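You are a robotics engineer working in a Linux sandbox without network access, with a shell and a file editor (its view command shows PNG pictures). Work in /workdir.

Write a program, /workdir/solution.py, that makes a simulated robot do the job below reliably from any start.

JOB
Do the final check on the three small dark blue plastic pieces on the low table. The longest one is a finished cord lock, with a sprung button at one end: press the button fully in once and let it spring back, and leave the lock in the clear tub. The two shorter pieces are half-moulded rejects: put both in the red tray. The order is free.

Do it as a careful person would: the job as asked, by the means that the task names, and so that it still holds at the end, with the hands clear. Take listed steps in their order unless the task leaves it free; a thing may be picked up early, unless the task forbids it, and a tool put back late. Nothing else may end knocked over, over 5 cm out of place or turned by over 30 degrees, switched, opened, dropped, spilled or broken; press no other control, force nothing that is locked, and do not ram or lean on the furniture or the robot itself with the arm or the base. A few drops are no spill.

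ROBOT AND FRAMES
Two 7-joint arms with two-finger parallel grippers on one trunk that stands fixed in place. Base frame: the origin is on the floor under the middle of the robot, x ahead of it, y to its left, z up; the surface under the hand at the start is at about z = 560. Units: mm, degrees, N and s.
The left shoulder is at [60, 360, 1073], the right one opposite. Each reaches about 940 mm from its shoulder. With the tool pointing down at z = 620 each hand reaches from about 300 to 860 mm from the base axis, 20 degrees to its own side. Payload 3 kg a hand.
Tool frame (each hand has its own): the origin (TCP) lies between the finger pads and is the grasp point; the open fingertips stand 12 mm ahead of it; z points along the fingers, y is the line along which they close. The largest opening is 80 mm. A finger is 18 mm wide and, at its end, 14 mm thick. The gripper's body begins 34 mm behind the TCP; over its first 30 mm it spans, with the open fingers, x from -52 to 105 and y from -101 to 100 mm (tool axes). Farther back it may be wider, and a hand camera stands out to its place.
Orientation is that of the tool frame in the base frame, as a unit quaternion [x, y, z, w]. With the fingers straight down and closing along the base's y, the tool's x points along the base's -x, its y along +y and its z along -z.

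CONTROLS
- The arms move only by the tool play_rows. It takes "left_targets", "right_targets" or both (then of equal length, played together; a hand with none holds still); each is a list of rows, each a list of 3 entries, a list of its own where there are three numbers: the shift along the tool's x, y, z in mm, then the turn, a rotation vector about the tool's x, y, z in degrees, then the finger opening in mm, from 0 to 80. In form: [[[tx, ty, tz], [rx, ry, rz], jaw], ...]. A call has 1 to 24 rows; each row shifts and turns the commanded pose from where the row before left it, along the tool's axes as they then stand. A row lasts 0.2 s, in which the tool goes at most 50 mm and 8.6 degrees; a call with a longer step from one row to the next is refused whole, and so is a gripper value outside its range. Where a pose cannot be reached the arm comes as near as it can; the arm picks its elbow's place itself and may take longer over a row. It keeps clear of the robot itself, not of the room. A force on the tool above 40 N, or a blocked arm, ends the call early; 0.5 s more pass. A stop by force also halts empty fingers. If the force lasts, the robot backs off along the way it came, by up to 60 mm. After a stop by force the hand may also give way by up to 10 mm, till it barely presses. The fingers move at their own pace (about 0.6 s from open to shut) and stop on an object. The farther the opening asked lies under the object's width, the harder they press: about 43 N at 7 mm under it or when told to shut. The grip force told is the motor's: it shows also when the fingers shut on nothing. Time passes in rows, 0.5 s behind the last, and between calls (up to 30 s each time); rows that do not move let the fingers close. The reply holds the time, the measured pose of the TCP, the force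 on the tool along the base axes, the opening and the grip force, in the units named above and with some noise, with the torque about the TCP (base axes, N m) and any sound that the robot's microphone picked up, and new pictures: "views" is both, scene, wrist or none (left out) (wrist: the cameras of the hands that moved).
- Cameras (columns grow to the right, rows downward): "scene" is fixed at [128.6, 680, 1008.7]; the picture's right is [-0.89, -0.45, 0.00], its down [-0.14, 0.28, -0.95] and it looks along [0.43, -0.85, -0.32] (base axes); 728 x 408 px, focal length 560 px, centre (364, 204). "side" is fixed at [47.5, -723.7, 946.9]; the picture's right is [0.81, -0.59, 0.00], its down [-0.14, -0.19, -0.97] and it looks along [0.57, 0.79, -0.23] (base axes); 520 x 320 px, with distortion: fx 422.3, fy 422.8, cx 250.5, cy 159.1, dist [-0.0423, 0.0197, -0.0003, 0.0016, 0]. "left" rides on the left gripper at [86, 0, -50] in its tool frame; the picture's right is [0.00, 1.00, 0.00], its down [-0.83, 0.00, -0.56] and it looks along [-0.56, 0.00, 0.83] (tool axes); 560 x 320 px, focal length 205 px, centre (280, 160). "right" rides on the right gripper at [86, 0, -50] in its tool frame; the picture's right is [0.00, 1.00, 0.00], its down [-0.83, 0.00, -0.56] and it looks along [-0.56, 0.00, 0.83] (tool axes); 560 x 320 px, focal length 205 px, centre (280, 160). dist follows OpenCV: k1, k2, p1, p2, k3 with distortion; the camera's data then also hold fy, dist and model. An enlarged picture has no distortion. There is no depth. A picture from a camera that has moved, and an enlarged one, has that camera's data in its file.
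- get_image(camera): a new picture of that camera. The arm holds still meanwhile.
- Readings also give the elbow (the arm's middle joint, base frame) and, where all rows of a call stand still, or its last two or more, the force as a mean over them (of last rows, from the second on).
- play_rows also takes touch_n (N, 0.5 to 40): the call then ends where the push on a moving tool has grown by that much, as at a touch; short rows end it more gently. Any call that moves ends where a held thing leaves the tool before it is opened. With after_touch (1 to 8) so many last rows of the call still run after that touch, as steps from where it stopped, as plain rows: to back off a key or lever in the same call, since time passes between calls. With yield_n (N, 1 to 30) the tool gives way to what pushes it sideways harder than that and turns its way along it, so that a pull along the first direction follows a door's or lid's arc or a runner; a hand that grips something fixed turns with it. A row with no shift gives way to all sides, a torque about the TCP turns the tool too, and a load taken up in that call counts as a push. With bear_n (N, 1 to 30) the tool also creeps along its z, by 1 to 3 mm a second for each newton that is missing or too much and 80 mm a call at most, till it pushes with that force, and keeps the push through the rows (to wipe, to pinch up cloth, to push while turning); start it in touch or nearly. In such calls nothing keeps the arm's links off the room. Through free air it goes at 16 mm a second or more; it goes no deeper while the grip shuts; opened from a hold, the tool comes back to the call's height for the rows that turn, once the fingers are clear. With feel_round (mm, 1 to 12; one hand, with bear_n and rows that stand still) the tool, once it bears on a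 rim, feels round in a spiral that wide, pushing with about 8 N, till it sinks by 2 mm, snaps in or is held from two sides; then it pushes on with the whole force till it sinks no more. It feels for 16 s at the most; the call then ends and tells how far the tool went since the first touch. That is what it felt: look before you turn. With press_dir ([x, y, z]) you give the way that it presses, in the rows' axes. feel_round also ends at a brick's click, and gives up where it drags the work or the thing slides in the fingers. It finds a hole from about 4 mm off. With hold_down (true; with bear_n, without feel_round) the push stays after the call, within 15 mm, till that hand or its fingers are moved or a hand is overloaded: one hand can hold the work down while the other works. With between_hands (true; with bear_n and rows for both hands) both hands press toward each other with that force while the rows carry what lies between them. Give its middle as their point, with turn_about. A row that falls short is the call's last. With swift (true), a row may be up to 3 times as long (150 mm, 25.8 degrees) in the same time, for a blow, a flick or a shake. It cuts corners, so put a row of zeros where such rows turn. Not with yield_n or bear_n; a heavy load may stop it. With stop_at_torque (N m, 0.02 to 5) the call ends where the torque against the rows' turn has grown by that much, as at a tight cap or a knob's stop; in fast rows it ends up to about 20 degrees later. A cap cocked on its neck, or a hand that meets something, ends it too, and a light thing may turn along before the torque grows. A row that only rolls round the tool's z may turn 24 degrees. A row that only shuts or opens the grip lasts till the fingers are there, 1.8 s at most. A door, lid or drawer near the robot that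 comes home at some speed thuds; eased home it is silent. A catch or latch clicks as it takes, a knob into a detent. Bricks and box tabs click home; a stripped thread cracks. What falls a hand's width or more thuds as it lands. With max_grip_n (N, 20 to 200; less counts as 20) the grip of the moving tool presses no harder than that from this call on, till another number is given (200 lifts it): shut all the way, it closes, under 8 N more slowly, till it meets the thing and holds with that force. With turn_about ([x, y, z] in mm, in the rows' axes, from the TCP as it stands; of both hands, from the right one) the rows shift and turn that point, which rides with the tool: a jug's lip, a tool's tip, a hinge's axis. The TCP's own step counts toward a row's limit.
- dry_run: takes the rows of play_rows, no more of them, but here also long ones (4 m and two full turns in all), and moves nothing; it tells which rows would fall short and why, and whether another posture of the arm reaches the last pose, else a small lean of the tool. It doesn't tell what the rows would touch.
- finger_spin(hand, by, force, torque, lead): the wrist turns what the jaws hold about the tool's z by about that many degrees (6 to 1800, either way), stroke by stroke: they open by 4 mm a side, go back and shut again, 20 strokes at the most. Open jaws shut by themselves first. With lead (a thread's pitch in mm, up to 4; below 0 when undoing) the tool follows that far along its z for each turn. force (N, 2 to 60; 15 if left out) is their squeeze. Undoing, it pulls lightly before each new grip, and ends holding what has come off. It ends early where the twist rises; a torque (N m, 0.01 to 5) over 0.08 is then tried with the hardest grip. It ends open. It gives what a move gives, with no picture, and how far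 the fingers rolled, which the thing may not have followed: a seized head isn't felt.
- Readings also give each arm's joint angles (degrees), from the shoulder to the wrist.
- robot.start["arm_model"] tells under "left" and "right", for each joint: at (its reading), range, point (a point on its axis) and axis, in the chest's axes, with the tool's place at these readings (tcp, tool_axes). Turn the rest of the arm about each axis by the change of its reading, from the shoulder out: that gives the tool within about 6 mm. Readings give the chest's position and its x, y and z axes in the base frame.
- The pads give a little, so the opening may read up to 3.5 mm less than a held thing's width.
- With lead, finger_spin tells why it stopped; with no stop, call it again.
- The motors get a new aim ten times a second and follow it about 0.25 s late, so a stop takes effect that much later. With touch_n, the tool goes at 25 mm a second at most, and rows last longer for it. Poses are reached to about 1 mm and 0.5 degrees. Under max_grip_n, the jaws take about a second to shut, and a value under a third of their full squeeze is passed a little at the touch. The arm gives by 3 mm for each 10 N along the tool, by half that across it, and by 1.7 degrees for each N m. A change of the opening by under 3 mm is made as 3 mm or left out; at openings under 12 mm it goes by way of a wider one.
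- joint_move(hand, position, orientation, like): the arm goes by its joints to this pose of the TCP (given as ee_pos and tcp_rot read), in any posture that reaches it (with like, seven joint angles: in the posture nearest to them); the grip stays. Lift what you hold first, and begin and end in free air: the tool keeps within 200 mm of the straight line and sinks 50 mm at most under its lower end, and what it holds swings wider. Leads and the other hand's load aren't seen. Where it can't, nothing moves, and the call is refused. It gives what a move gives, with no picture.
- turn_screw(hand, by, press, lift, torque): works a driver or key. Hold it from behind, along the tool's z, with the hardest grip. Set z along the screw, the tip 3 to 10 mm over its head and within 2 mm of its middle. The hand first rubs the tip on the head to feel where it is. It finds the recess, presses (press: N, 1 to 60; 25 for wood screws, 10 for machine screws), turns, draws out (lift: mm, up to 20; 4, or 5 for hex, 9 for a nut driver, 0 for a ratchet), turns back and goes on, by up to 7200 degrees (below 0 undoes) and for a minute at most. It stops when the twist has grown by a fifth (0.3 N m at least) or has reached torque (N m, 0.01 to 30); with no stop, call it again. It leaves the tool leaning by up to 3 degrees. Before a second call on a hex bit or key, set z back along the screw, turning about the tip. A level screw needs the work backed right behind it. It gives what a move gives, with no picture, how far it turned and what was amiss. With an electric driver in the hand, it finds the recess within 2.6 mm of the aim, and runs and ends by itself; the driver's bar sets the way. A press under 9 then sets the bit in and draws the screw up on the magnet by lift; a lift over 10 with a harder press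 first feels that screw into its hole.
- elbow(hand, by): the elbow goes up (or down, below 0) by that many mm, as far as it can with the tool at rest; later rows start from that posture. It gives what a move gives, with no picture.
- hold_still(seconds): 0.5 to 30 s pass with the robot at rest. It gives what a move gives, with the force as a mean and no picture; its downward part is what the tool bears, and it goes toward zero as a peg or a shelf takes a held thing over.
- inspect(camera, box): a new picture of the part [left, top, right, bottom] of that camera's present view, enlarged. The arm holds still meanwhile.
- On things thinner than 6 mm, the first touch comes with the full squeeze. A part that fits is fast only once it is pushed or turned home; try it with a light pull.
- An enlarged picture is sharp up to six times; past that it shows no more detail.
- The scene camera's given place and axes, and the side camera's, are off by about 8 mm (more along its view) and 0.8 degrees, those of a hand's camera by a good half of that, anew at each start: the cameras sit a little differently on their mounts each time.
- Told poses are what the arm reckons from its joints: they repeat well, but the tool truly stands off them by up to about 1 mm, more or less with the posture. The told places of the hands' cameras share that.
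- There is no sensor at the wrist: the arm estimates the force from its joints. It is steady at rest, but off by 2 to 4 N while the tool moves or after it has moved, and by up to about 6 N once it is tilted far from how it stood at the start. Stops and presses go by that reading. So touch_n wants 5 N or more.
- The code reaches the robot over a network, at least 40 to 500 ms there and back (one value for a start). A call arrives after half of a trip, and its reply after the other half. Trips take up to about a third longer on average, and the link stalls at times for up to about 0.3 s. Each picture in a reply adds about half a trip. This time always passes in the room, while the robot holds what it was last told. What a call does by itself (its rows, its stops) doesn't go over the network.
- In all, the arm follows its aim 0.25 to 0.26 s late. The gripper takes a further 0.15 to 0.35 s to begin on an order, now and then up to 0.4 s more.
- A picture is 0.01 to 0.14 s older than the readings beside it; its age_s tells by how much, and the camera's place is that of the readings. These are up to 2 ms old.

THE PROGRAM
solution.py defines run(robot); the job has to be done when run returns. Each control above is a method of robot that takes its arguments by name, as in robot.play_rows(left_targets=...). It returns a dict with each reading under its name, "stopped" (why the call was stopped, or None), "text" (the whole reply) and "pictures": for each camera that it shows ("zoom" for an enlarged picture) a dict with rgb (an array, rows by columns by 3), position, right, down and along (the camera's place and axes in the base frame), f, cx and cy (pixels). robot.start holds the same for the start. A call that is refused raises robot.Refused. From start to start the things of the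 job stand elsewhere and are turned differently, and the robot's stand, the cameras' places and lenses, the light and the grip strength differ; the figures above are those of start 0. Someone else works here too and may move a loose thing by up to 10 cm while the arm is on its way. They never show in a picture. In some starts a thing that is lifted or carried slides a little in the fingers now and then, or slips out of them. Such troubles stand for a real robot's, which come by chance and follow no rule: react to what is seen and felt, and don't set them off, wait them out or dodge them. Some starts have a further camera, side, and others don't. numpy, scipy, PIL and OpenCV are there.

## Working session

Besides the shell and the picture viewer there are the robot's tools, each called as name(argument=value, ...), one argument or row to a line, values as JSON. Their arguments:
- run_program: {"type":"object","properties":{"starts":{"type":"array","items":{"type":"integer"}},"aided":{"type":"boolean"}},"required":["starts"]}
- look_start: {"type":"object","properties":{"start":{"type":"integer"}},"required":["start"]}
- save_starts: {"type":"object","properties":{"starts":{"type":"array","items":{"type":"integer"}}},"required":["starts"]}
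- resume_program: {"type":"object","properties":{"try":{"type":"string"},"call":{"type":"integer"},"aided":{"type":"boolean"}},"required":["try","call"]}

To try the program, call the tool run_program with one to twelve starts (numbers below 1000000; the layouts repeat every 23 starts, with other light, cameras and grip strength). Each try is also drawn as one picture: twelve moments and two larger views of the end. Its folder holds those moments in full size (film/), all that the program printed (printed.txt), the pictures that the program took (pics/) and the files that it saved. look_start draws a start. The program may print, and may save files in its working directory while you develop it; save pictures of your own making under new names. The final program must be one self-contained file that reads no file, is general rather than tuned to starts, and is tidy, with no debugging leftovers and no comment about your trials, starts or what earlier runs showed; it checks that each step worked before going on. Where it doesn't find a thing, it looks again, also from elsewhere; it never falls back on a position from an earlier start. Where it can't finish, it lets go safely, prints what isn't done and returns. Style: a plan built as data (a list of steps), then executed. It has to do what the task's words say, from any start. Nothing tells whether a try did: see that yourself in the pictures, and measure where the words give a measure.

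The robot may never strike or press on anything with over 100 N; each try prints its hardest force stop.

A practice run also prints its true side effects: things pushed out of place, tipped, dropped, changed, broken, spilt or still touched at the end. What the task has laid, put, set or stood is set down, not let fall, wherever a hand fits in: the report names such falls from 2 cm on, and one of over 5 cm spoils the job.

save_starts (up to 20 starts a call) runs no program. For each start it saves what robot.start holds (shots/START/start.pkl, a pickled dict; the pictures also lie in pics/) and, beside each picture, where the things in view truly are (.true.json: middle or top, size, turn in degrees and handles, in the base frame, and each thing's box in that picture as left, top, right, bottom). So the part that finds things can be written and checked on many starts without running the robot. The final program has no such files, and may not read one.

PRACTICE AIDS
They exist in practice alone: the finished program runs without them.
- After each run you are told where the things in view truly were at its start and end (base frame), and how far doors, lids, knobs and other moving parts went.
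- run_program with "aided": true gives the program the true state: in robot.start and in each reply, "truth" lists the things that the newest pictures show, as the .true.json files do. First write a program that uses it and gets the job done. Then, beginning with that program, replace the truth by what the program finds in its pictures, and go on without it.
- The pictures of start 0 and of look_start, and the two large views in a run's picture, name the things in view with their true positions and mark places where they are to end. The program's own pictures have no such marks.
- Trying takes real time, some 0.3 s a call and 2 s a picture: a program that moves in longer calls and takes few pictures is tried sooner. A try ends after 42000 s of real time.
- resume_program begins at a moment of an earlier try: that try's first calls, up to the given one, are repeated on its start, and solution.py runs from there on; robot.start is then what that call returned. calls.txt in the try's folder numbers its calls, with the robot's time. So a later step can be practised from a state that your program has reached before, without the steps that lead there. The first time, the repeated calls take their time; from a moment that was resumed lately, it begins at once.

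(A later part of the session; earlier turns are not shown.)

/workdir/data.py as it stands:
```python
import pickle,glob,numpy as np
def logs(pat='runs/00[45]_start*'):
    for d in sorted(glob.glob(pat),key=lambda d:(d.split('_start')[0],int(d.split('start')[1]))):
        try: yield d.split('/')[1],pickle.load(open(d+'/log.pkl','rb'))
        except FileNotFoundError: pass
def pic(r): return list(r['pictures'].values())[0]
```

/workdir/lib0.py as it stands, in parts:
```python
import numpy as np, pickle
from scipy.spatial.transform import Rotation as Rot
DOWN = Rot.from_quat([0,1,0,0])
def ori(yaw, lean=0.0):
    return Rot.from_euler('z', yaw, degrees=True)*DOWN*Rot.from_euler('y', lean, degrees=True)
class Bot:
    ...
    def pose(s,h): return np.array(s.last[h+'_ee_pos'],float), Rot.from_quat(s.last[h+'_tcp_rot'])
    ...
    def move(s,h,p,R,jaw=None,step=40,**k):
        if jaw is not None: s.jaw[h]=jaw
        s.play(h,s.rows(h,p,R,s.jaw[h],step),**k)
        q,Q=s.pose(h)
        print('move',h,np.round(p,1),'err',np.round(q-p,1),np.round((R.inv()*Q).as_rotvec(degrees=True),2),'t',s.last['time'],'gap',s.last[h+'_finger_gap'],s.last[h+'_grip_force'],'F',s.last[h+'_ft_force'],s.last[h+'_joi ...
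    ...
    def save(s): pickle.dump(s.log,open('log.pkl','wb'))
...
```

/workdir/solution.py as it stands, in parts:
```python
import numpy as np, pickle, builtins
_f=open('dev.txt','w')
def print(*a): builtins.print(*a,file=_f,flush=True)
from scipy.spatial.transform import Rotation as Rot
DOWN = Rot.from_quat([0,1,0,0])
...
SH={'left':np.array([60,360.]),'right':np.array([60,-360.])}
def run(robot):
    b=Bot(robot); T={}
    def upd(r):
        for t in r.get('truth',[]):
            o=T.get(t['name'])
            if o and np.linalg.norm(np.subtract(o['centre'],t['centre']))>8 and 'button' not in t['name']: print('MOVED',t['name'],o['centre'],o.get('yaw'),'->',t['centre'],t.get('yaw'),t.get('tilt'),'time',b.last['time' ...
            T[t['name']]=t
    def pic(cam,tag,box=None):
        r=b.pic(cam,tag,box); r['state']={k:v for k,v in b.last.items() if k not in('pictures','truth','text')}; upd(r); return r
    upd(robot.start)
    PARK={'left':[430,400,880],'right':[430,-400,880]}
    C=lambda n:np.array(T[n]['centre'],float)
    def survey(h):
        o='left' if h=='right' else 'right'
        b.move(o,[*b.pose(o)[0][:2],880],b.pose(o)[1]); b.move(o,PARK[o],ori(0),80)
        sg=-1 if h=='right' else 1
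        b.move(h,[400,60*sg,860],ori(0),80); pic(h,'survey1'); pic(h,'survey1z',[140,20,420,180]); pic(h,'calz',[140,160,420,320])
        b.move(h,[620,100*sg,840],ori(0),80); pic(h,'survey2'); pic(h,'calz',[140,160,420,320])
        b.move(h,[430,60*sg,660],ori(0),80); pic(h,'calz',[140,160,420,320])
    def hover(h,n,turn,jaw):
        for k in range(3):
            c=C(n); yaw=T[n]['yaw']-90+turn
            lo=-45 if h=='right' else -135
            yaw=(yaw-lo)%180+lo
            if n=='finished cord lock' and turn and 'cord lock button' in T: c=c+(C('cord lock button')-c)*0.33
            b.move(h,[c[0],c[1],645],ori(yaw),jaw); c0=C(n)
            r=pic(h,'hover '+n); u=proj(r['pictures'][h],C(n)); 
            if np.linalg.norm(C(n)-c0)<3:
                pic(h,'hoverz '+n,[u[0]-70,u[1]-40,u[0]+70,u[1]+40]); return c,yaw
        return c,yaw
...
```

View /workdir/v/a.png

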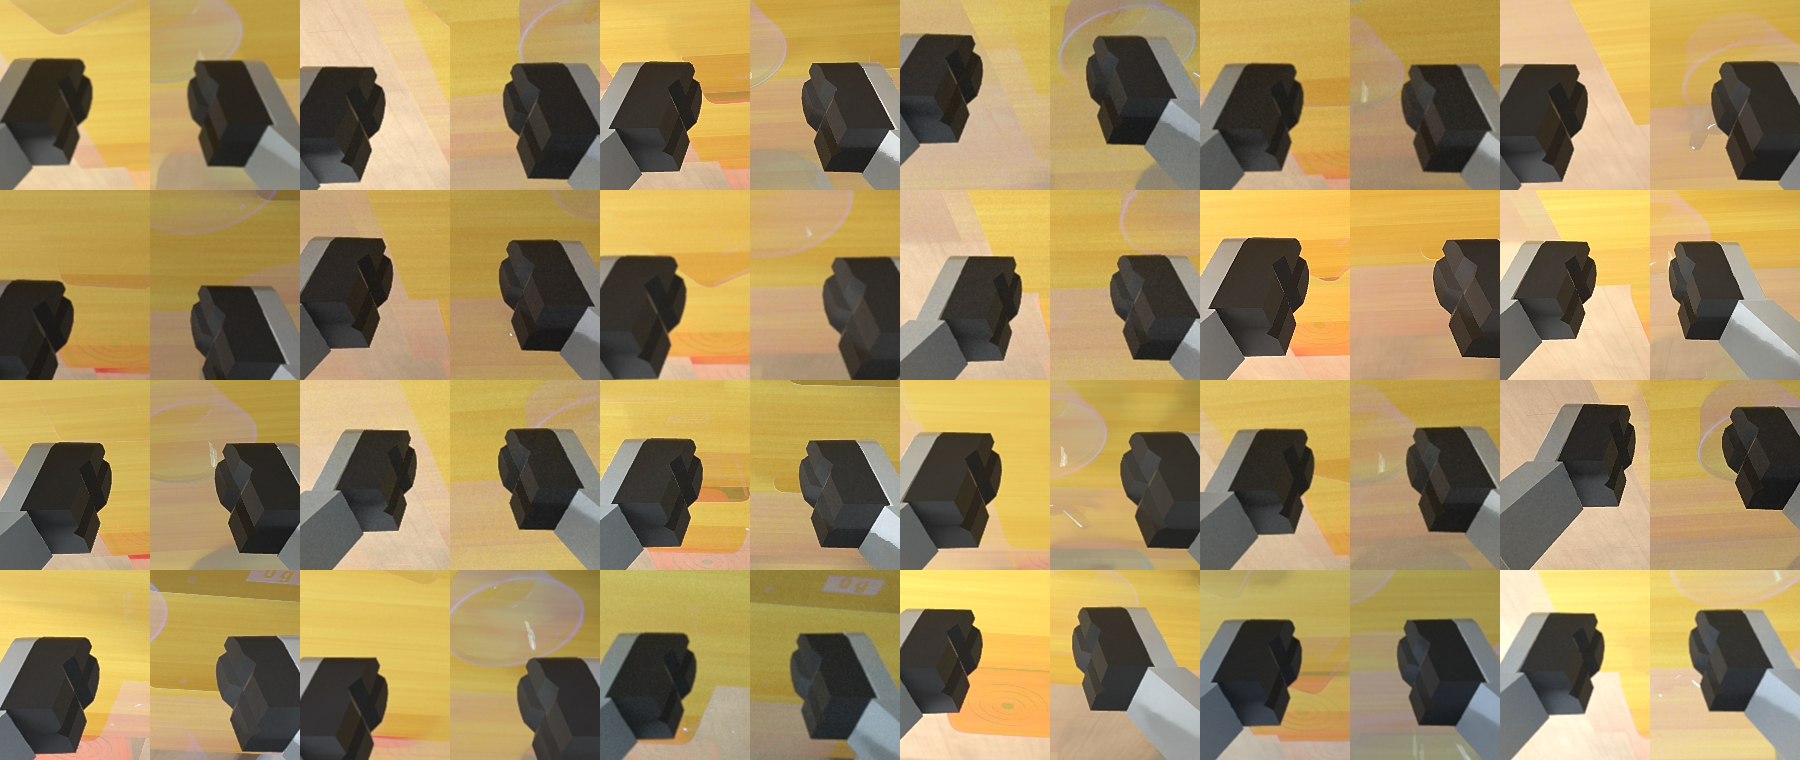

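```bash
cd /workdir; cat > vis.py <<'E'
import cv2
import numpy as np
from scipy import ndimage
from scipy.optimize import least_squares
from scipy.spatial.transform import Rotation

TABLE = 560.0
def unit(deg):
    a = np.radians(deg)
    return np.stack([np.cos(a), np.sin(a)], -1)
class View:
    def __init__(self, picture, shift=(0, 0, 0)):
        self.axes = np.array([picture[k] for k in ("right", "down", "along")], float)
        self.pos = np.array(picture["position"], float) + np.asarray(shift) @ self.axes
        self.f = float(picture["f"])
        self.mid = np.array([picture["cx"], picture["cy"]], float) - 0.5
        self.rgb = np.asarray(picture["rgb"], np.float32)
    def project(self, points):
        local = (np.asarray(points, float) - self.pos) @ self.axes.T
        return self.mid + self.f * local[..., :2] / np.maximum(local[..., 2:], 1.0)
    def on_plane(self, pixels, z):
        flat = (np.asarray(pixels, float) - self.mid) / self.f
        ray = flat @ self.axes[:2] + self.axes[2]
        return self.pos + ray * (z - self.pos[2]) / np.minimum(ray[..., 2:], -0.02)
E
python3 - <<'E'
from data import *
from vis import *
np.set_printoptions(linewidth=200,suppress=True,precision=2)
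for name,L in logs():
  for h in('left','right'):
    out=[]
    for t,c,b,r in L:
        if c!=h or not t.startswith('hoverz'): continue
        v=View(pic(r)); im=cv2.GaussianBlur(v.rgb,(0,0),1); R,G,B=im.transpose(2,0,1)
        m=(B-R>0)&(R<0.5*np.median(R)); lab,n=ndimage.label(m); k=1+np.argmax(ndimage.sum(m,lab,range(1,n+1))); m=lab==k
        w=(R-B)/(R+B+20); y=(G-B)/(G+B+20); rd=(R-G)/(R+G+20); tb=~ndimage.binary_dilation(m,iterations=6)
        out=(np.median(im[m],0).round(),np.median(im[tb],0).round(),np.percentile(w[m],[10,50,90]),np.percentile(y[tb],[2,50]),np.percentile(rd[tb],[50,99.5]))
        break
    if out: print(name[4:],h[0],*out)
E
```

```text
start0 l [16. 27. 41.] [177. 151.  79.] [-0.38 -0.31 -0.15] [0.27 0.29] [0.08 0.09]
start0 r [34. 51. 78.] [207. 178.  82.] [-0.41 -0.34 -0.09] [0.31 0.34] [0.07 0.08]
start1 l [17. 30. 45.] [186. 164.  86.] [-0.4  -0.32 -0.14] [0.27 0.29] [0.06 0.07]
start1 r [30. 45. 68.] [199. 163.  72.] [-0.38 -0.31 -0.08] [0.32 0.36] [0.09 0.11]
start2 l [20. 32. 47.] [186. 158.  81.] [-0.37 -0.31 -0.15] [0.26 0.3 ] [0.08 0.1 ]
start2 r [37. 56. 84.] [231. 192.  87.] [-0.39 -0.32 -0.1 ] [0.31 0.35] [0.09 0.1 ]
start3 l [13. 24. 37.] [156. 135.  67.] [-0.38 -0.31 -0.13] [0.27 0.31] [0.07 0.08]
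start3 r [21. 35. 54.] [152. 134.  60.] [-0.42 -0.34 -0.1 ] [0.3  0.35] [0.06 0.07]
start5 l [15. 26. 40.] [168. 143.  72.] [-0.38 -0.3  -0.13] [0.27 0.3 ] [0.07 0.09]
start5 r [27. 41. 62.] [180. 148.  63.] [-0.38 -0.32 -0.09] [0.34 0.37] [0.09 0.1 ]
start6 r [27. 42. 63.] [164. 133.  54.] [-0.39 -0.34 -0.22] [0.36 0.38] [0.1  0.11]
start4 l [18. 29. 42.] [185. 157.  76.] [-0.36 -0.28 -0.12] [0.27 0.32] [0.08 0.1 ]
start4 r [30. 45. 69.] [198. 164.  74.] [-0.39 -0.32 -0.1 ] [0.31 0.35] [0.09 0.1 ]
start7 l [22. 33. 48.] [209. 172.  85.] [-0.35 -0.28 -0.13] [0.27 0.3 ] [0.09 0.11]
start7 r [26. 40. 63.] [173. 146.  64.] [-0.41 -0.34 -0.1 ] [0.33 0.35] [0.08 0.1 ]
start8 l [14. 23. 35.] [156. 130.  62.] [-0.35 -0.27 -0.14] [0.28 0.32] [0.09 0.11]
start8 r [31. 46. 70.] [201. 164.  72.] [-0.38 -0.31 -0.09] [0.32 0.36] [0.1  0.11]
start9 l [15. 25. 38.] [161. 133.  70.] [-0.37 -0.3  -0.14] [0.26 0.29] [0.09 0.1 ]
start9 r [23. 34. 53.] [159. 127.  55.] [-0.38 -0.31 -0.09] [0.33 0.36] [0.1  0.12]
start10 l [22. 34. 51.] [206. 172.  87.] [-0.36 -0.3  -0.13] [0.27 0.3 ] [0.09 0.1 ]
start10 r [29. 43. 67.] [191. 157.  69.] [-0.39 -0.32 -0.09] [0.32 0.35] [0.09 0.11]
start11 l [20. 30. 44.] [204. 162.  80.] [-0.33 -0.26 -0.1 ] [0.29 0.31] [0.11 0.13]
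start11 r [33. 49. 73.] [213. 174.  75.] [-0.37 -0.3  -0.09] [0.34 0.37] [0.1  0.11]
start12 l [12. 22. 34.] [144. 123.  61.] [-0.38 -0.31 -0.15] [0.26 0.31] [0.08 0.09]
start12 r [32. 49. 74.] [202. 171.  77.] [-0.39 -0.32 -0.1 ] [0.32 0.35] [0.08 0.1 ]
start13 l [23. 36. 53.] [214. 184.  95.] [-0.38 -0.31 -0.15] [0.26 0.29] [0.07 0.09]
start13 r [36. 54. 81.] [223. 184.  81.] [-0.38 -0.32 -0.09] [0.33 0.36] [0.09 0.1 ]
start14 l [16. 26. 39.] [164. 138.  66.] [-0.36 -0.29 -0.14] [0.27 0.32] [0.08 0.1 ]
start14 r [23. 35. 56.] [163. 133.  58.] [-0.39 -0.32 -0.1 ] [0.32 0.35] [0.09 0.11]
start15 l [21. 35. 55.] [210. 181.  98.] [-0.4  -0.33 -0.15] [0.25 0.27] [0.07 0.08]
start15 r [31. 47. 74.] [199. 168.  77.] [-0.41 -0.33 -0.1 ] [0.32 0.34] [0.08 0.09]
start16 l [15. 27. 44.] [162. 147.  78.] [-0.43 -0.35 -0.16] [0.25 0.28] [0.04 0.06]
start16 r [29. 45. 68.] [195. 162.  73.] [-0.38 -0.31 -0.09] [0.31 0.35] [0.09 0.1 ]
start17 l [15. 28. 47.] [163. 148.  85.] [-0.45 -0.38 -0.19] [0.21 0.25] [0.05 0.06]
start17 r [38. 58. 92.] [232. 201.  99.] [-0.43 -0.35 -0.1 ] [0.28 0.32] [0.07 0.08]
```

```bash
cd /workdir; cat >> vis.py <<'E'

def tints(rgb, blur=0.7):
    r, g, b = cv2.GaussianBlur(rgb, (0, 0), blur).transpose(2, 0, 1)
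    return (b - r) / (b + r + 20), (g - b) / (g + b + 20), (r - g) / (r + g + 20)

SPOKES = unit(np.arange(0, 360, 7.5))
def fit_outline(view, outline, shape, guesses, bounds=(-np.inf, np.inf)):
    def misfit(q):
        reach = (view.project(shape(*q)) @ SPOKES.T).max(0)
        return (outline @ SPOKES.T - reach).max(1)
    return min((least_squares(misfit, g, bounds=bounds, loss="soft_l1", max_nfev=40) for g in guesses), key=lambda s: s.cost)

def rod(x, y, yaw, length, width, floor):
    along, across = np.append(unit(yaw), 0), np.append(unit(yaw + 90), 0)
    ring = unit(np.arange(0, 360, 15)) @ [across, [0, 0, 1]]
    bevel = 0.12 * width
    parts = [ring * r + along * s * l for s in (-1, 1) for r, l in ((width / 2, length / 2 - bevel), (width / 2 - bevel, length / 2))]
    return np.vstack(parts) + [x, y, floor + width / 2]

def blobs(view):
    blue, yellow, red = tints(view.rgb)
    bright = np.median(view.rgb[..., 0][yellow > 0.2])
    dark = cv2.GaussianBlur(view.rgb[..., 0], (0, 0), 0.7) < 0.5 * bright
    mask = ndimage.binary_fill_holes((blue > -0.12) & dark)
    labels, n = ndimage.label(mask)
    for k, box in enumerate(ndimage.find_objects(labels), 1):
        m = labels == k
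        if m.sum() < 6 or np.percentile(blue[m], 75) < 0.15: continue
        yield m

def fit_piece(view, m, floor=TABLE):
    big = cv2.resize(m.astype(np.uint8), None, fx=1, fy=1)
    pix = np.argwhere(m)[:, ::-1].astype(np.float32)
    corners = (pix[:, None] + 0.35*np.array([[-1, -1], [1, -1], [1, 1], [-1, 1]], np.float32)).reshape(-1, 2)
    target = (corners @ SPOKES.T).max(0)
    flat = view.on_plane(pix, floor + 5)[:, :2]
    var, vec = np.linalg.eigh(np.cov(flat.T))
    yaw = np.degrees(np.arctan2(vec[1, 1], vec[0, 1]))
    w, l = np.sqrt(12 * np.maximum(var, 1))
    f = lambda q: (view.project(rod(*q, floor)) @ SPOKES.T).max(0) - target
    sols = [least_squares(f, [*flat.mean(0), yaw + d, l * 0.9, min(w, 10)], max_nfev=30) for d in (0, 60, 120)]
    s = min(sols, key=lambda s: s.cost)
    return s.x, np.sqrt(2 * s.cost / len(SPOKES))

def finger_marks(pictures):
    grey = cv2.GaussianBlur(np.max([p["rgb"][..., 0] for p in pictures], 0).astype(np.float32), (0, 0), 0.7)
    h, w = grey.shape
    marks = []
    for half in (grey[:, :w // 2], grey[:, ::-1][:, :w // 2]):
        half = half[60:]
        level = (np.percentile(half, 2) + np.median(half)) / 2
        labels, n = ndimage.label(ndimage.binary_opening(half < level, iterations=2))
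        pad = labels == 1 + np.argmax(np.bincount(labels.ravel())[1:])
        rows, cols = np.nonzero(pad)
        top = rows.min()
        inner = cols[rows < top + 70].max()
        fine = ndimage.binary_dilation(pad, iterations=3) & (half < level)
        top = np.median(fine[:, inner - 45:inner - 20].argmax(0)) - 0.5
        inner = np.sort((fine * np.arange(fine.shape[1])).max(1)[:int(top) + 70])[-10:].mean() + 0.5
        marks.append([inner, top + 60])
    marks[1][0] = w - 1 - marks[1][0]
    return np.array(marks)
E
cat > t_cal.py <<'E'
from data import *
from vis import *
import pickle
np.set_printoptions(linewidth=200,suppress=True,precision=2)
def centre(T,n):
    t=T[n]; c=np.array(t['centre'],float)
    if 'lock' in n: c[:2]+=4*unit(t['yaw']-90)
    c[2]=565 if 'plunger' not in n else 563.7
    return c
res=[]
for name,L in logs('runs/005*'):
  for h in('left','right'):
    obs=[]
    for t,c,b,r in L:
        if c!=h or not t.startswith(('hover','survey1z')): continue
        v=View(pic(r)); T={t['name']:t for t in r['truth']}
        for m in blobs(v):
            if m[0].any() or m[-1].any() or m[:,0].any() or m[:,-1].any(): continue
            p=v.on_plane(np.argwhere(m)[:,::-1].mean(0),565)
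            for n in T:
                if ('half' in n or 'finished' in n) and np.linalg.norm(centre(T,n)-p)<22 and T[n]['centre'][2]<566:
                    q,e=fit_piece(v,m); obs.append((v,v.project([q[0],q[1],560+q[4]/2]),centre(T,n),t,n,q,T[n]['yaw']))
    def f(x):
        Q=Rotation.from_rotvec(x[3:6],degrees=True); out=[]
        for v,u,P,*_ in obs:
            l=Q.inv().apply(v.axes@(P-v.pos)-x[:3]); out+=list((v.mid+v.f*l[:2]/l[2]-u)/v.f*np.linalg.norm(l)/0.5)
        return np.r_[out,x[3:6]/0.5,x[:3]/8]
    s=least_squares(f,np.zeros(6),loss='soft_l1')
    P=[pic(r) for t,c,b,r in L if t=='calz' and c==h]; mk=finger_marks(P)
    print(name[4:],h[0],len(obs),s.x,'rms',np.std(s.fun[:-6])*0.5,mk.ravel())
    res.append((name,h,s.x,mk,{k:v for k,v in P[0].items() if k!='rgb'}))
pickle.dump(res,open('cal.pkl','wb'))
E
time python3 t_cal.py
```

```text
start4 l 9 [ 2.98 -2.72 -1.36  0.11  0.01 -0.21] rms 0.7262517162038475 [111.5 138.5 427.5 140.5]
start4 r 7 [ 2.41 -0.35  5.55  0.06  0.    0.54] rms 0.2804977963990175 [104.5 146.5 442.9 142.5]
start7 l 11 [ 0.49 -2.92  1.68  0.06 -0.1  -0.04] rms 0.4212689705791161 [121.5 141.5 441.5 142.5]
start7 r 7 [ 4.1   5.06  1.66  0.09  0.11 -0.35] rms 0.18726105144565763 [102.5 114.5 425.8 115.5]
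start8 l 9 [-1.43 -3.85  0.3   0.04  0.18 -0.24] rms 0.2865044138201388 [122.5 143.5 441.3 144.5]
start8 r 7 [ 1.86  1.08  6.66  0.36 -0.19  0.51] rms 0.3484979052288954 [107.3 143.5 450.9 141.5]
start9 l 11 [ 4.25 -7.95  5.16  0.53  0.02 -0.5 ] rms 0.6684658680350586 [ 92.5 170.5 430.5 175.5]
start9 r 7 [ 1.14  1.94  1.97  0.05  0.16 -0.3 ] rms 0.2470408076962267 [112.5 127.5 438.5 129.5]
start10 l 10 [ 0.21  0.56 11.5   0.61 -0.4  -0.03] rms 0.41502152883880505 [105.5 145.5 462.6 146.5]
start10 r 7 [-4.06 -3.1  -4.54  0.65  0.    0.11] rms 0.31021595198468904 [141.5 145.5 449.5 144.5]
start11 l 10 [-4.58  1.69  7.58 -0.13 -0.02 -0.2 ] rms 0.3817749138282991 [128.5 127.5 472.6 128.5]
start11 r 7 [ 5.27 -2.02 -9.32  0.19  0.16 -0.08] rms 0.3230579295520502 [115.7 130.5 408.5 131.5]
start12 l 11 [-3.45 -2.52  1.67  0.15  0.17  0.06] rms 0.24591359053894724 [130.9 142.5 454.5 142.5]
start12 r 7 [-1.54 -1.08 -5.95 -0.06  0.16  0.32] rms 0.1404083789676736 [136.1 129.5 437.5 128.5]
start13 l 11 [-1.   -3.57  0.77  0.07  0.46 -0.06] rms 0.6873205783295518 [122.4 138.5 438.6 139.5]
start13 r 7 [-2.23  2.66  6.66 -0.14  0.04 -0.04] rms 0.48504704637204804 [121.2 132.5 460.5 131.5]
start14 l 10 [-2.25 -0.41 -1.    0.21  0.02  0.32] rms 0.5829198172487867 [133.5 128.5 446.1 126.5]
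start14 r 7 [-6.3   6.2  -3.97 -0.   -0.08 -0.13] rms 0.19424237804540148 [154.5 104.5 461.5 106.5]
start15 l 11 [-2.06 -3.14  6.3  -0.22  0.18  0.49] rms 0.4484419117708249 [118.5 147.5 455.6 145.5]
start15 r 7 [-2.28 -3.84  8.85  0.22  0.19  0.18] rms 0.33874446704027417 [107.2 167.5 456.5 167.5]
start16 l 10 [ 1.26 -5.13 -1.3   0.07  0.14  0.09] rms 0.6756179714913837 [115.5 142.5 430.5 143.5]
start16 r 7 [ 5.61  1.48 -4.25 -0.05  0.37  0.24] rms 0.20408892187171843 [101.8 118.5 412.5 117.5]
start17 l 11 [ 0.83 -0.92 -0.76 -0.08 -0.03  0.15] rms 0.6866035566504409 [121.5 129.5 437.5 129.5]
start17 r 7 [ 1.39  1.38 -5.18 -0.04  0.08  0.4 ] rms 0.20361356030410363 [123.5 122.5 428.5 119.5]
real	0m5.395s
user	0m9.507s
sys	0m0.124s
```

```bash
cd /workdir; cat > t_cal2.py <<'E'
from data import *
from vis import *
np.set_printoptions(linewidth=200,suppress=True,precision=2)
def centre(T,n):
    t=T[n]; c=np.array(t['centre'],float)
    if 'lock' in n: c[:2]+=4*unit(t['yaw']-90)
    c[2]=565 if 'plunger' not in n else 563.7
    return c
sets=[]
for name,L in logs('runs/005*'):
  for h in('left','right'):
    obs=[]
    for t,c,b,r in L:
        if c!=h or not t.startswith(('hoverz','survey1z','low')): continue
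        v=View(pic(r)); T={t['name']:t for t in r['truth']}
        for m in blobs(v):
            if m[0].any() or m[-1].any() or m[:,0].any() or m[:,-1].any(): continue
            p=v.on_plane(np.argwhere(m)[:,::-1].mean(0),565)
            for n in T:
                if ('half' in n or 'finished' in n) and np.linalg.norm(centre(T,n)-p)<22 and T[n]['centre'][2]<566:
                    q,e=fit_piece(v,m); obs.append((pic(r),v.project([q[0],q[1],560+q[4]/2]),centre(T,n),t,n,m,T[n]['yaw'],560+q[4]/2))
    R=[r for t,c,b,r in L if t=='calz' and c==h]
    sets.append((name,h,obs,finger_marks([pic(r) for r in R]),R))
def shift(h,mk,R,K):
    out=[]
    for r in R:
        v=View(pic(r)); st=r['state']; Q=Rotation.from_quat(st[h+'_tcp_rot'])
        n=(mk-v.mid)/v.f
        depth=(st[h+'_finger_gap']+K[1])/(n[1,0]-n[0,0])
        seen=np.append(n.mean(0),1)*depth
        out.append(v.axes@(st[h+'_ee_pos']+Q.apply([K[0],0,K[2]])-v.pos)-seen)
    return np.mean(out,0)
def errs(K,kind):
    out=[]
    for name,h,obs,mk,R in sets:
        s=shift(h,mk,R,K)
        for p,u,P,t,n,m,yaw,z in obs:
            if t.startswith(kind):
                v=View(p,s); e=(v.on_plane(u,z)-P)[:2]; r=v.axes[0][:2]
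                out.append([e@r,e@[r[1],-r[0]]])
    return np.array(out)
for K in([9,0,12],least_squares(lambda K:np.r_[errs(K,('hoverz','low')).ravel(),0.2*errs(K,'survey').ravel(),(K-[9,0,12])*0.5],[9,0,12],loss='soft_l1').x):
    print(K)
    for k in('hoverz','low','survey'):
        e=errs(np.array(K),k); print(k,len(e),e.mean(0),e.std(0),np.abs(e).max(0))
for kind in('hoverz','low','survey'):
  for nn in('lock','barrel','plunger'):
    o=[]
    for name,h,obs,mk,R in sets:
        s=shift(h,mk,R,K)
        for p,u,P,t,n,m,yaw,z in obs:
            if t.startswith(kind) and nn in n:
                q,e=fit_piece(View(p,s),m); o.append([*(q[:2]-P[:2]),(q[2]-yaw)%180-90,q[3],q[4],e])
    o=np.array(o); print(kind,nn,len(o),o.mean(0),o.std(0),o.min(0),o.max(0))
E
time python3 t_cal2.py
```

```text
[9, 0, 12]
hoverz 48 [-0.19 -5.19] [0.71 1.08] [1.88 7.36]
low 17 [-0.23 -2.13] [0.42 1.8 ] [0.95 5.37]
survey 58 [-0.31 -5.7 ] [1.49 1.68] [4.66 9.72]
[ 2.85 -1.62 14.73]
hoverz 48 [-0.19 -0.05] [0.68 1.05] [1.81 2.13]
low 17 [-0.21 -0.04] [0.34 1.73] [0.81 3.41]
survey 58 [-0.69  0.29] [1.22 1.64] [3.84 3.93]
hoverz lock 24 [-0.03 -0.62 -0.39 30.85  8.64  1.17] [0.62 0.73 0.56 0.28 0.17 0.11] [-1.35 -1.9  -1.98 30.19  8.27  1.01] [ 1.77  0.66  0.66 31.24  8.93  1.36]
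hoverz barrel 12 [ 0.48 -0.16 -0.28 13.7   9.26  0.43] [0.71 0.74 0.39 0.1  0.05 0.04] [-0.91 -1.44 -0.75 13.57  9.18  0.32] [ 1.93  1.52  0.46 13.97  9.35  0.51]
hoverz plunger 12 [-1.19 -0.28 43.65  6.34 11.41  1.27] [ 0.62  0.8  76.76  0.04  0.07  0.06] [ -2.05  -1.09 -89.51   6.29  11.3    1.18] [ 0.07  1.93 88.86  6.43 11.54  1.38]
low lock 3 [ 0.   -1.5  -0.24 31.51  8.43  2.21] [0.22 0.54 0.88 0.22 0.03 0.14] [-0.29 -2.01 -1.16 31.34  8.38  2.03] [ 0.24 -0.75  0.95 31.82  8.46  2.35]
low barrel 6 [ 0.98 -0.15  0.16 14.1   9.19  0.66] [0.94 0.25 0.28 0.2  0.07 0.13] [-0.79 -0.53 -0.31 13.86  9.05  0.45] [ 1.97  0.18  0.58 14.37  9.25  0.88]
low plunger 8 [ -1.92  -0.41 -21.     5.71  10.74   1.69] [ 0.75  0.46 82.94  0.07  0.11  0.09] [ -2.97  -1.03 -87.21   5.63  10.56   1.6 ] [-0.41  0.17 87.14  5.83 10.91  1.85]
survey lock 12 [ 0.68 -0.42 -1.05 29.08  7.75  0.45] [1.4  0.99 0.68 0.62 0.27 0.04] [-1.2  -2.33 -2.66 27.66  7.17  0.38] [ 3.41  1.21 -0.12 29.76  8.36  0.51]
survey barrel 24 [-0.32 -0.94 42.57  8.09 11.65  0.34] [ 1.68  1.4  35.26  3.13  2.36  0.07] [-3.33 -3.78 -7.64  4.56  8.3   0.2 ] [ 3.05  1.31 83.43 12.89 14.4   0.49]
survey plunger 22 [ 0.77 -0.58 14.83  5.85  7.94  0.28] [ 1.51  1.05 72.99  2.53  2.28  0.07] [ -2.07  -3.1  -89.66   3.53   4.     0.15] [ 3.97  1.67 89.87 10.87 10.91  0.43]
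real	0m6.667s
user	0m11.473s
sys	0m0.264s
```

```bash
cd /workdir; python3 - <<'E'
from data import *
from vis import *
from PIL import Image
rows=[]
for name,L in list(logs('runs/005_start*'))[:4]:
    ims=[]
    for t,c,b,r in L:
        if t.startswith(('hoverz','low')):
            a=pic(r)['rgb'].copy(); v=View(pic(r))
            for m in blobs(v):
                a[ndimage.binary_dilation(m)&~m]=(255,0,0)
            ims.append(a[40:280,150:410] if t!='low' else a[20:260,150:410])
    rows.append(np.hstack(ims))
Image.fromarray(np.vstack(rows)).save('v/a.png')
E
```

```text
(no output)
```

View /workdir/v/a.png

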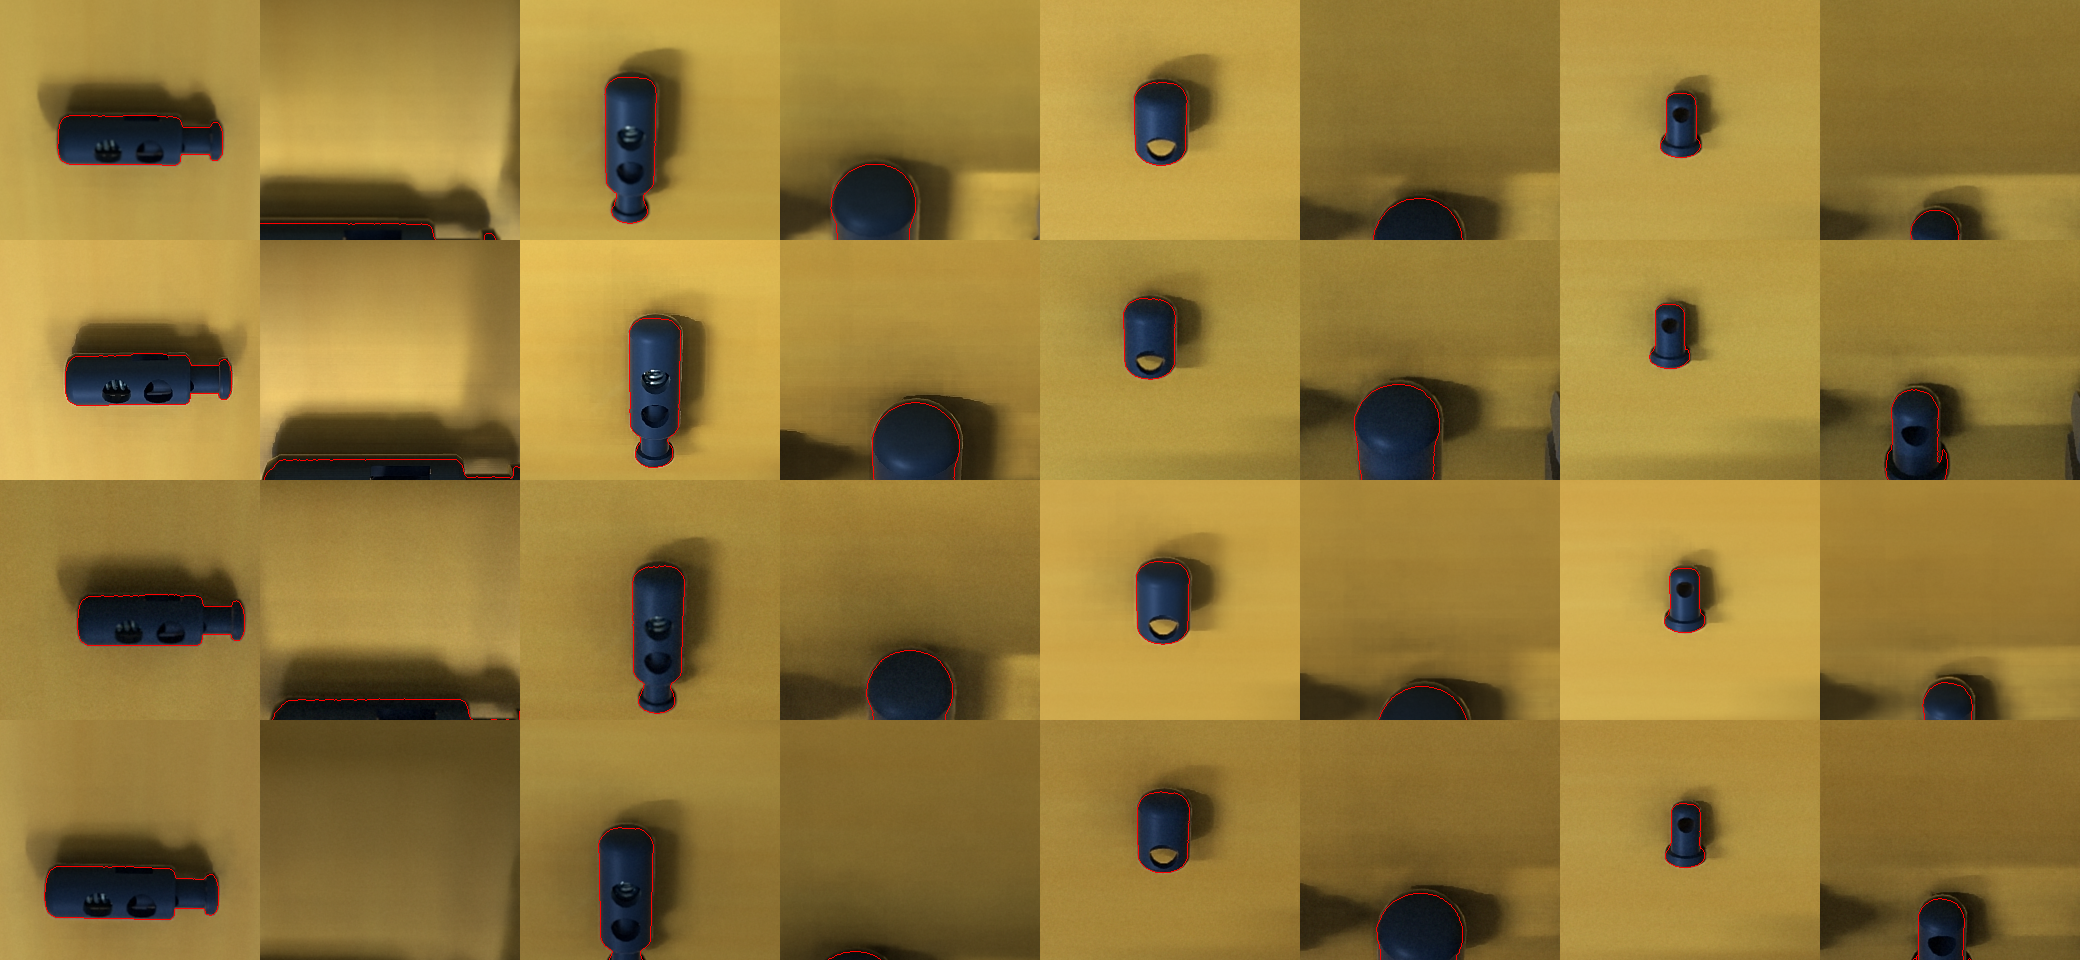

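```bash
cd /workdir; cp solution.py aided1.py; python3 - <<'E'
s=open('lib0.py').read()
s=s.replace("import numpy as np, pickle\n","import numpy as np, pickle, builtins\n_f=open('dev.txt','w')\ndef print(*a): builtins.print(*a,file=_f,flush=True)\n",1)
s+='''
def run(robot):
    b=Bot(robot); h='left'; say=builtins.print
    def T(n):
        r=b.pic('scene','s'); t=[t for t in r['truth'] if t['name']==n][0]; return np.array(t['centre']),t['yaw']
    b.move('right',[430,-400,880],ori(0))
    for z in (575,584):
        c,_=T('empty clear tub')
        b.move(h,[c[0]-135,c[1],680],ori(0),80); b.move(h,[c[0]-135,c[1],z],ori(0),step=20); b.move(h,[c[0]-80,c[1],z],ori(0),step=3)
        c2,_=T('empty clear tub'); say('back side',z,c,c2,c2[0]-70-b.pose(h)[0][0])
        b.move(h,[c[0]-110,c[1],z],ori(0)); b.move(h,[c[0]-110,c[1],680],ori(0))
    c,_=T('empty clear tub')
    for lean in (0,20,-20):
        b.move(h,[c[0],c[1],660],ori(0,lean),10); b.move(h,[c[0],c[1],608],ori(0,lean),step=20); b.move(h,[c[0],c[1],584],ori(0,lean),step=1,touch_n=6)
        say('under',lean,np.round(ori(0,lean).apply([0,0,1]),2),b.pose(h)[0],bool(b.last['stopped']),T('empty clear tub')[0]); b.move(h,[c[0],c[1],660],ori(0,lean))
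    b.move(h,[430,400,880],ori(0)); h='right'
    for turn,push in ((0,90),(90,90),(0,0),(90,0)):
        c,yaw=T('red parts tray'); yw=(yaw+turn+45)%180-45; d=np.array([np.cos(np.radians(yaw+push)),np.sin(np.radians(yaw+push)),0]); d*=-np.sign(d[0]+0.3*d[1])
        b.move(h,[c[0],c[1],660],ori(yw),20); b.move(h,[c[0],c[1],578],ori(yw),step=20); b.move(h,np.array([c[0],c[1],578])+d*(45 if push else 62),ori(yw),step=3)
        c2,y2=T('red parts tray'); say('tray turn',turn,'push',push,yaw,y2,(b.pose(h)[0]-c2)@d,(c2-c)@d)
        b.move(h,[c2[0],c2[1],578],ori(yw)); b.move(h,[c2[0],c2[1],660],ori(yw))
'''
open('solution.py','w').write(s)
E
```

```text
(no output)
```

run_program(
  starts=[4],
  aided=true,
)

```text
start 4: the program ran to its end; ended at 108 s after 60 calls; force stops 1, the hardest at 40 N; side effects: empty tub was pushed out of place; picture: runs/006_start4/film.png
truly, at the start (base frame, mm): finished cord lock middle [471.0, 82.0, 565.0], turned 96.0 degrees; cord lock button middle [483.0, 83.0, 565.0], slid to -0.0 (shut 0.0, open 5.0); empty clear tub middle [664.0, 204.0, 591.0], turned 1.0 degrees; half-moulded barrel middle [444.0, 160.0, 565.0], turned 96.0 degrees; red parts tray middle [603.0, -130.0, 577.0], turned 121.0 degrees; half-moulded plunger middle [459.0, 1.0, 563.0], turned 96.0 degrees; parcel scale middle [584.0, 475.0, 575.0], turned 96.0 degrees; wing nut middle [571.0, 92.0, 570.0], turned 96.0 degrees; parcel scale tare button middle [717.0, 575.0, 591.0], slid to -0.0 (shut 0.0, open 2.0)
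truly, at the end (base frame, mm): finished cord lock middle [471.0, 82.0, 565.0], turned 96.0 degrees; cord lock button middle [483.0, 83.0, 565.0], slid to -0.0 (shut 0.0, open 5.0); empty clear tub middle [715.0, 197.0, 591.0], turned 2.0 degrees; half-moulded barrel middle [444.0, 160.0, 565.0], turned 96.0 degrees; red parts tray middle [560.0, -129.0, 577.0], turned 121.0 degrees; half-moulded plunger middle [459.0, 1.0, 563.0], turned 96.0 degrees; wing nut middle [571.0, 92.0, 570.0], turned 96.0 degrees; parcel scale middle [584.0, 475.0, 575.0], turned 96.0 degrees; parcel scale tare button middle [717.0, 575.0, 591.0], slid to -0.0 (shut 0.0, open 2.0)
truly, parts that move: cord lock button slides from 0 (shut) to 5 (open) mm: -0 at the start, -0 to -0 on the way, -0 at the end; parcel scale tare button slides from 0 (shut) to 2 (open) mm: -0 at the start, -0 to -0 on the way, -0 at the end
back side 575 [664. 204. 591.] [707. 205. 591.] 52.89999999999998
back side 584 [707. 205. 591.] [714. 205. 591.] 17.5
under 0 [ 0.  0. -1.] [715.6 204.6 586.2] True [714. 197. 590.]
under 20 [-0.34  0.   -0.94] [715.7 204.5 594.8] True [712. 195. 590.]
under -20 [ 0.34  0.   -0.94] [715.1 205.  593.2] True [714. 196. 591.]
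tray turn 0 push 90 121.0 121.0 17.35600049440537 26.925380964889342
tray turn 90 push 90 121.0 121.0 36.40941355254751 9.43252878016717
tray turn 0 push 0 121.0 121.0 59.42382477331999 2.229372676314279
tray turn 90 push 0 121.0 121.0 39.61588318221333 21.09443023664862
```

```bash
cd /workdir; sed -n 1,24p runs/006_start4/dev.txt | cut -c1-175
```

```text
move right [ 430 -400  880] err [-0.9  0.2  0.4] [0. 0. 0.] t 2.0 gap 80.0 0.0 F [0.4, -0.3, 0.3] [-0.8, -7.4, -5.8, 161.5, -1.6, 25.8, -5.1]
move left [529. 204. 680.] err [ 0.8 -0.2  0.3] [0.   0.11 0.11] t 4.7 gap 80.0 0.0 F [-0.9, -0.1, 0.9] [17.3, 41.3, 0.6, 130.4, -2.7, 8.4, 20.3]
move left [529. 204. 575.] err [ 0.3  0.  -0.3] [0.11 0.11 0.23] t 6.8 gap 80.0 0.0 F [-0.1, -0.5, 0.6] [17.7, 59.3, 0.2, 119.1, -2.5, 1.6, 20.1]
move left [584. 204. 575.] err [ 0.1  0.3 -0.1] [-0.23 -0.11 -0.23] t 11.3 gap 80.0 0.0 F [-1.2, 0.3, 0.5] [16.0, 62.0, 0.3, 109.1, -2.6, 8.9, 18.9]
move left [554. 204. 575.] err [ 0.1 -0.1  0.1] [-0.23 -0.23 -0.23] t 12.7 gap 80.0 0.1 F [0.4, -0.8, 0.3] [17.3, 60.3, 0.0, 114.9, -2.3, 4.6, 19.8]
move left [554. 204. 680.] err [0.1 0.7 0.2] [ 0.34 -0.11 -0.23] t 14.0 gap 80.0 0.1 F [0.9, -0.9, -2.1] [16.1, 42.9, 0.9, 126.2, -2.1, 10.7, 19.0]
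move left [572. 205. 680.] err [ 0.3 -0.2 -0.1] [0.34 0.   0.34] t 15.3 gap 80.0 0.1 F [-0.7, 0.4, 0.3] [15.3, 44.2, 1.1, 122.6, -2.3, 13.1, 18.0]
move left [572. 205. 584.] err [-0.6  0.5  0.3] [-0.46  0.34  0.23] t 17.1 gap 80.0 0.2 F [-0.4, -0.1, 1.3] [16.6, 59.7, 0.0, 112.6, -2.3, 8.2, 18.6]
move left [627. 205. 584.] err [-0.5  1.  -0.2] [-0.23 -0.11 -0.34] t 21.7 gap 80.0 0.1 F [-1.5, -0.3, 0.3] [14.6, 63.5, 0.4, 101.4, -2.2, 15.0, 17.2]
move left [597. 205. 584.] err [-0.5  0.2 -0.2] [ 0.23 -0.11  0.23] t 23.2 gap 80.0 0.0 F [0.6, 0.2, 0.9] [15.0, 61.3, 0.7, 107.9, -2.2, 10.7, 17.3]
move left [597. 205. 680.] err [-0.3 -0.3  0. ] [ 0.    0.11 -0.23] t 24.5 gap 80.0 0.0 F [1.1, -0.8, -0.6] [15.1, 46.0, 0.8, 117.8, -1.9, 16.2, 17.7]
move left [714. 205. 660.] err [ 0.1 -0.5  0.8] [-0.11  0.    0.11] t 26.2 gap 10.2 0.1 F [-0.3, 0.4, 0.3] [12.5, 60.9, 1.0, 88.2, -1.9, 31.0, 14.5]
move left [714. 205. 608.] err [ 1.  -0.3 -0.2] [-0.11 -0.23  0.11] t 27.6 gap 10.2 0.1 F [0.7, 0.4, 0.4] [12.6, 69.1, 0.8, 81.6, -1.9, 29.1, 14.5]
STOP stopped in row 24 (left hand): the force on the tool passed its limit at 40 N (the readings are from after the stop); the commanded pose is now the measured one
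move left [714. 205. 584.] err [ 1.6 -0.4  2.2] [0.23 0.   0.11] t 33.6 gap 10.2 0.0 F [0.8, -0.1, 1.0] [12.3, 72.7, 1.1, 78.1, -1.8, 29.2, 14.1]
move left [714. 205. 660.] err [ 0.2  0.6 -0.7] [0.11 0.   0.11] t 35.9 gap 10.2 0.0 F [-0.3, -1.8, -1.1] [12.2, 61.1, 1.1, 88.1, -1.7, 30.8, 14.1]
move left [714. 205. 660.] err [-0.4 -0.2  0.6] [-0.19 -0.19 -0.27] t 37.4 gap 10.2 0.1 F [0.8, 1.5, 0.5] [10.1, 71.6, 3.5, 63.1, 0.5, 64.9, 11.7]
move left [714. 205. 608.] err [-0.4 -0.8 -0.7] [ 0.15  0.17 -0.21] t 39.6 gap 10.2 0.1 F [0.3, 0.9, 0.6] [10.3, 81.5, 3.6, 52.4, 0.6, 65.9, 11.3]
STOP stopped in row 17 (left hand): the force on the tool changed by as much as was asked; the commanded pose now lies on the row's line, as far along as the tool got
move left [714. 205. 584.] err [ 1.7 -0.5 10.8] [ 0.07 -0.42  0.25] t 43.7 gap 10.2 0.1 F [1.1, -0.8, 2.6] [10.4, 84.2, 3.5, 49.4, 0.4, 65.6, 10.8]
move left [714. 205. 660.] err [-2.5 -0.3 -1.7] [-0.04  0.51  0.23] t 45.2 gap 10.2 0.1 F [-0.7, 0.0, 0.5] [10.0, 72.0, 3.6, 62.6, 0.6, 65.6, 11.2]
move left [714. 205. 660.] err [1.  0.2 1.6] [-0.04 -0.15 -0.23] t 47.2 gap 10.2 0.1 F [1.0, 0.6, -1.2] [20.0, 60.0, -7.0, 100.7, -3.6, 0.3, 21.4]
move left [714. 205. 608.] err [0.  0.2 0.4] [-0.15 -0.04 -0.21] t 48.5 gap 10.2 0.0 F [0.3, 0.0, 0.6] [19.9, 68.4, -6.9, 94.0, -3.0, -1.3, 21.8]
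STOP stopped in row 20 (left hand): the force on the tool changed by as much as was asked; the commanded pose now lies on the row's line, as far along as the tool got
```

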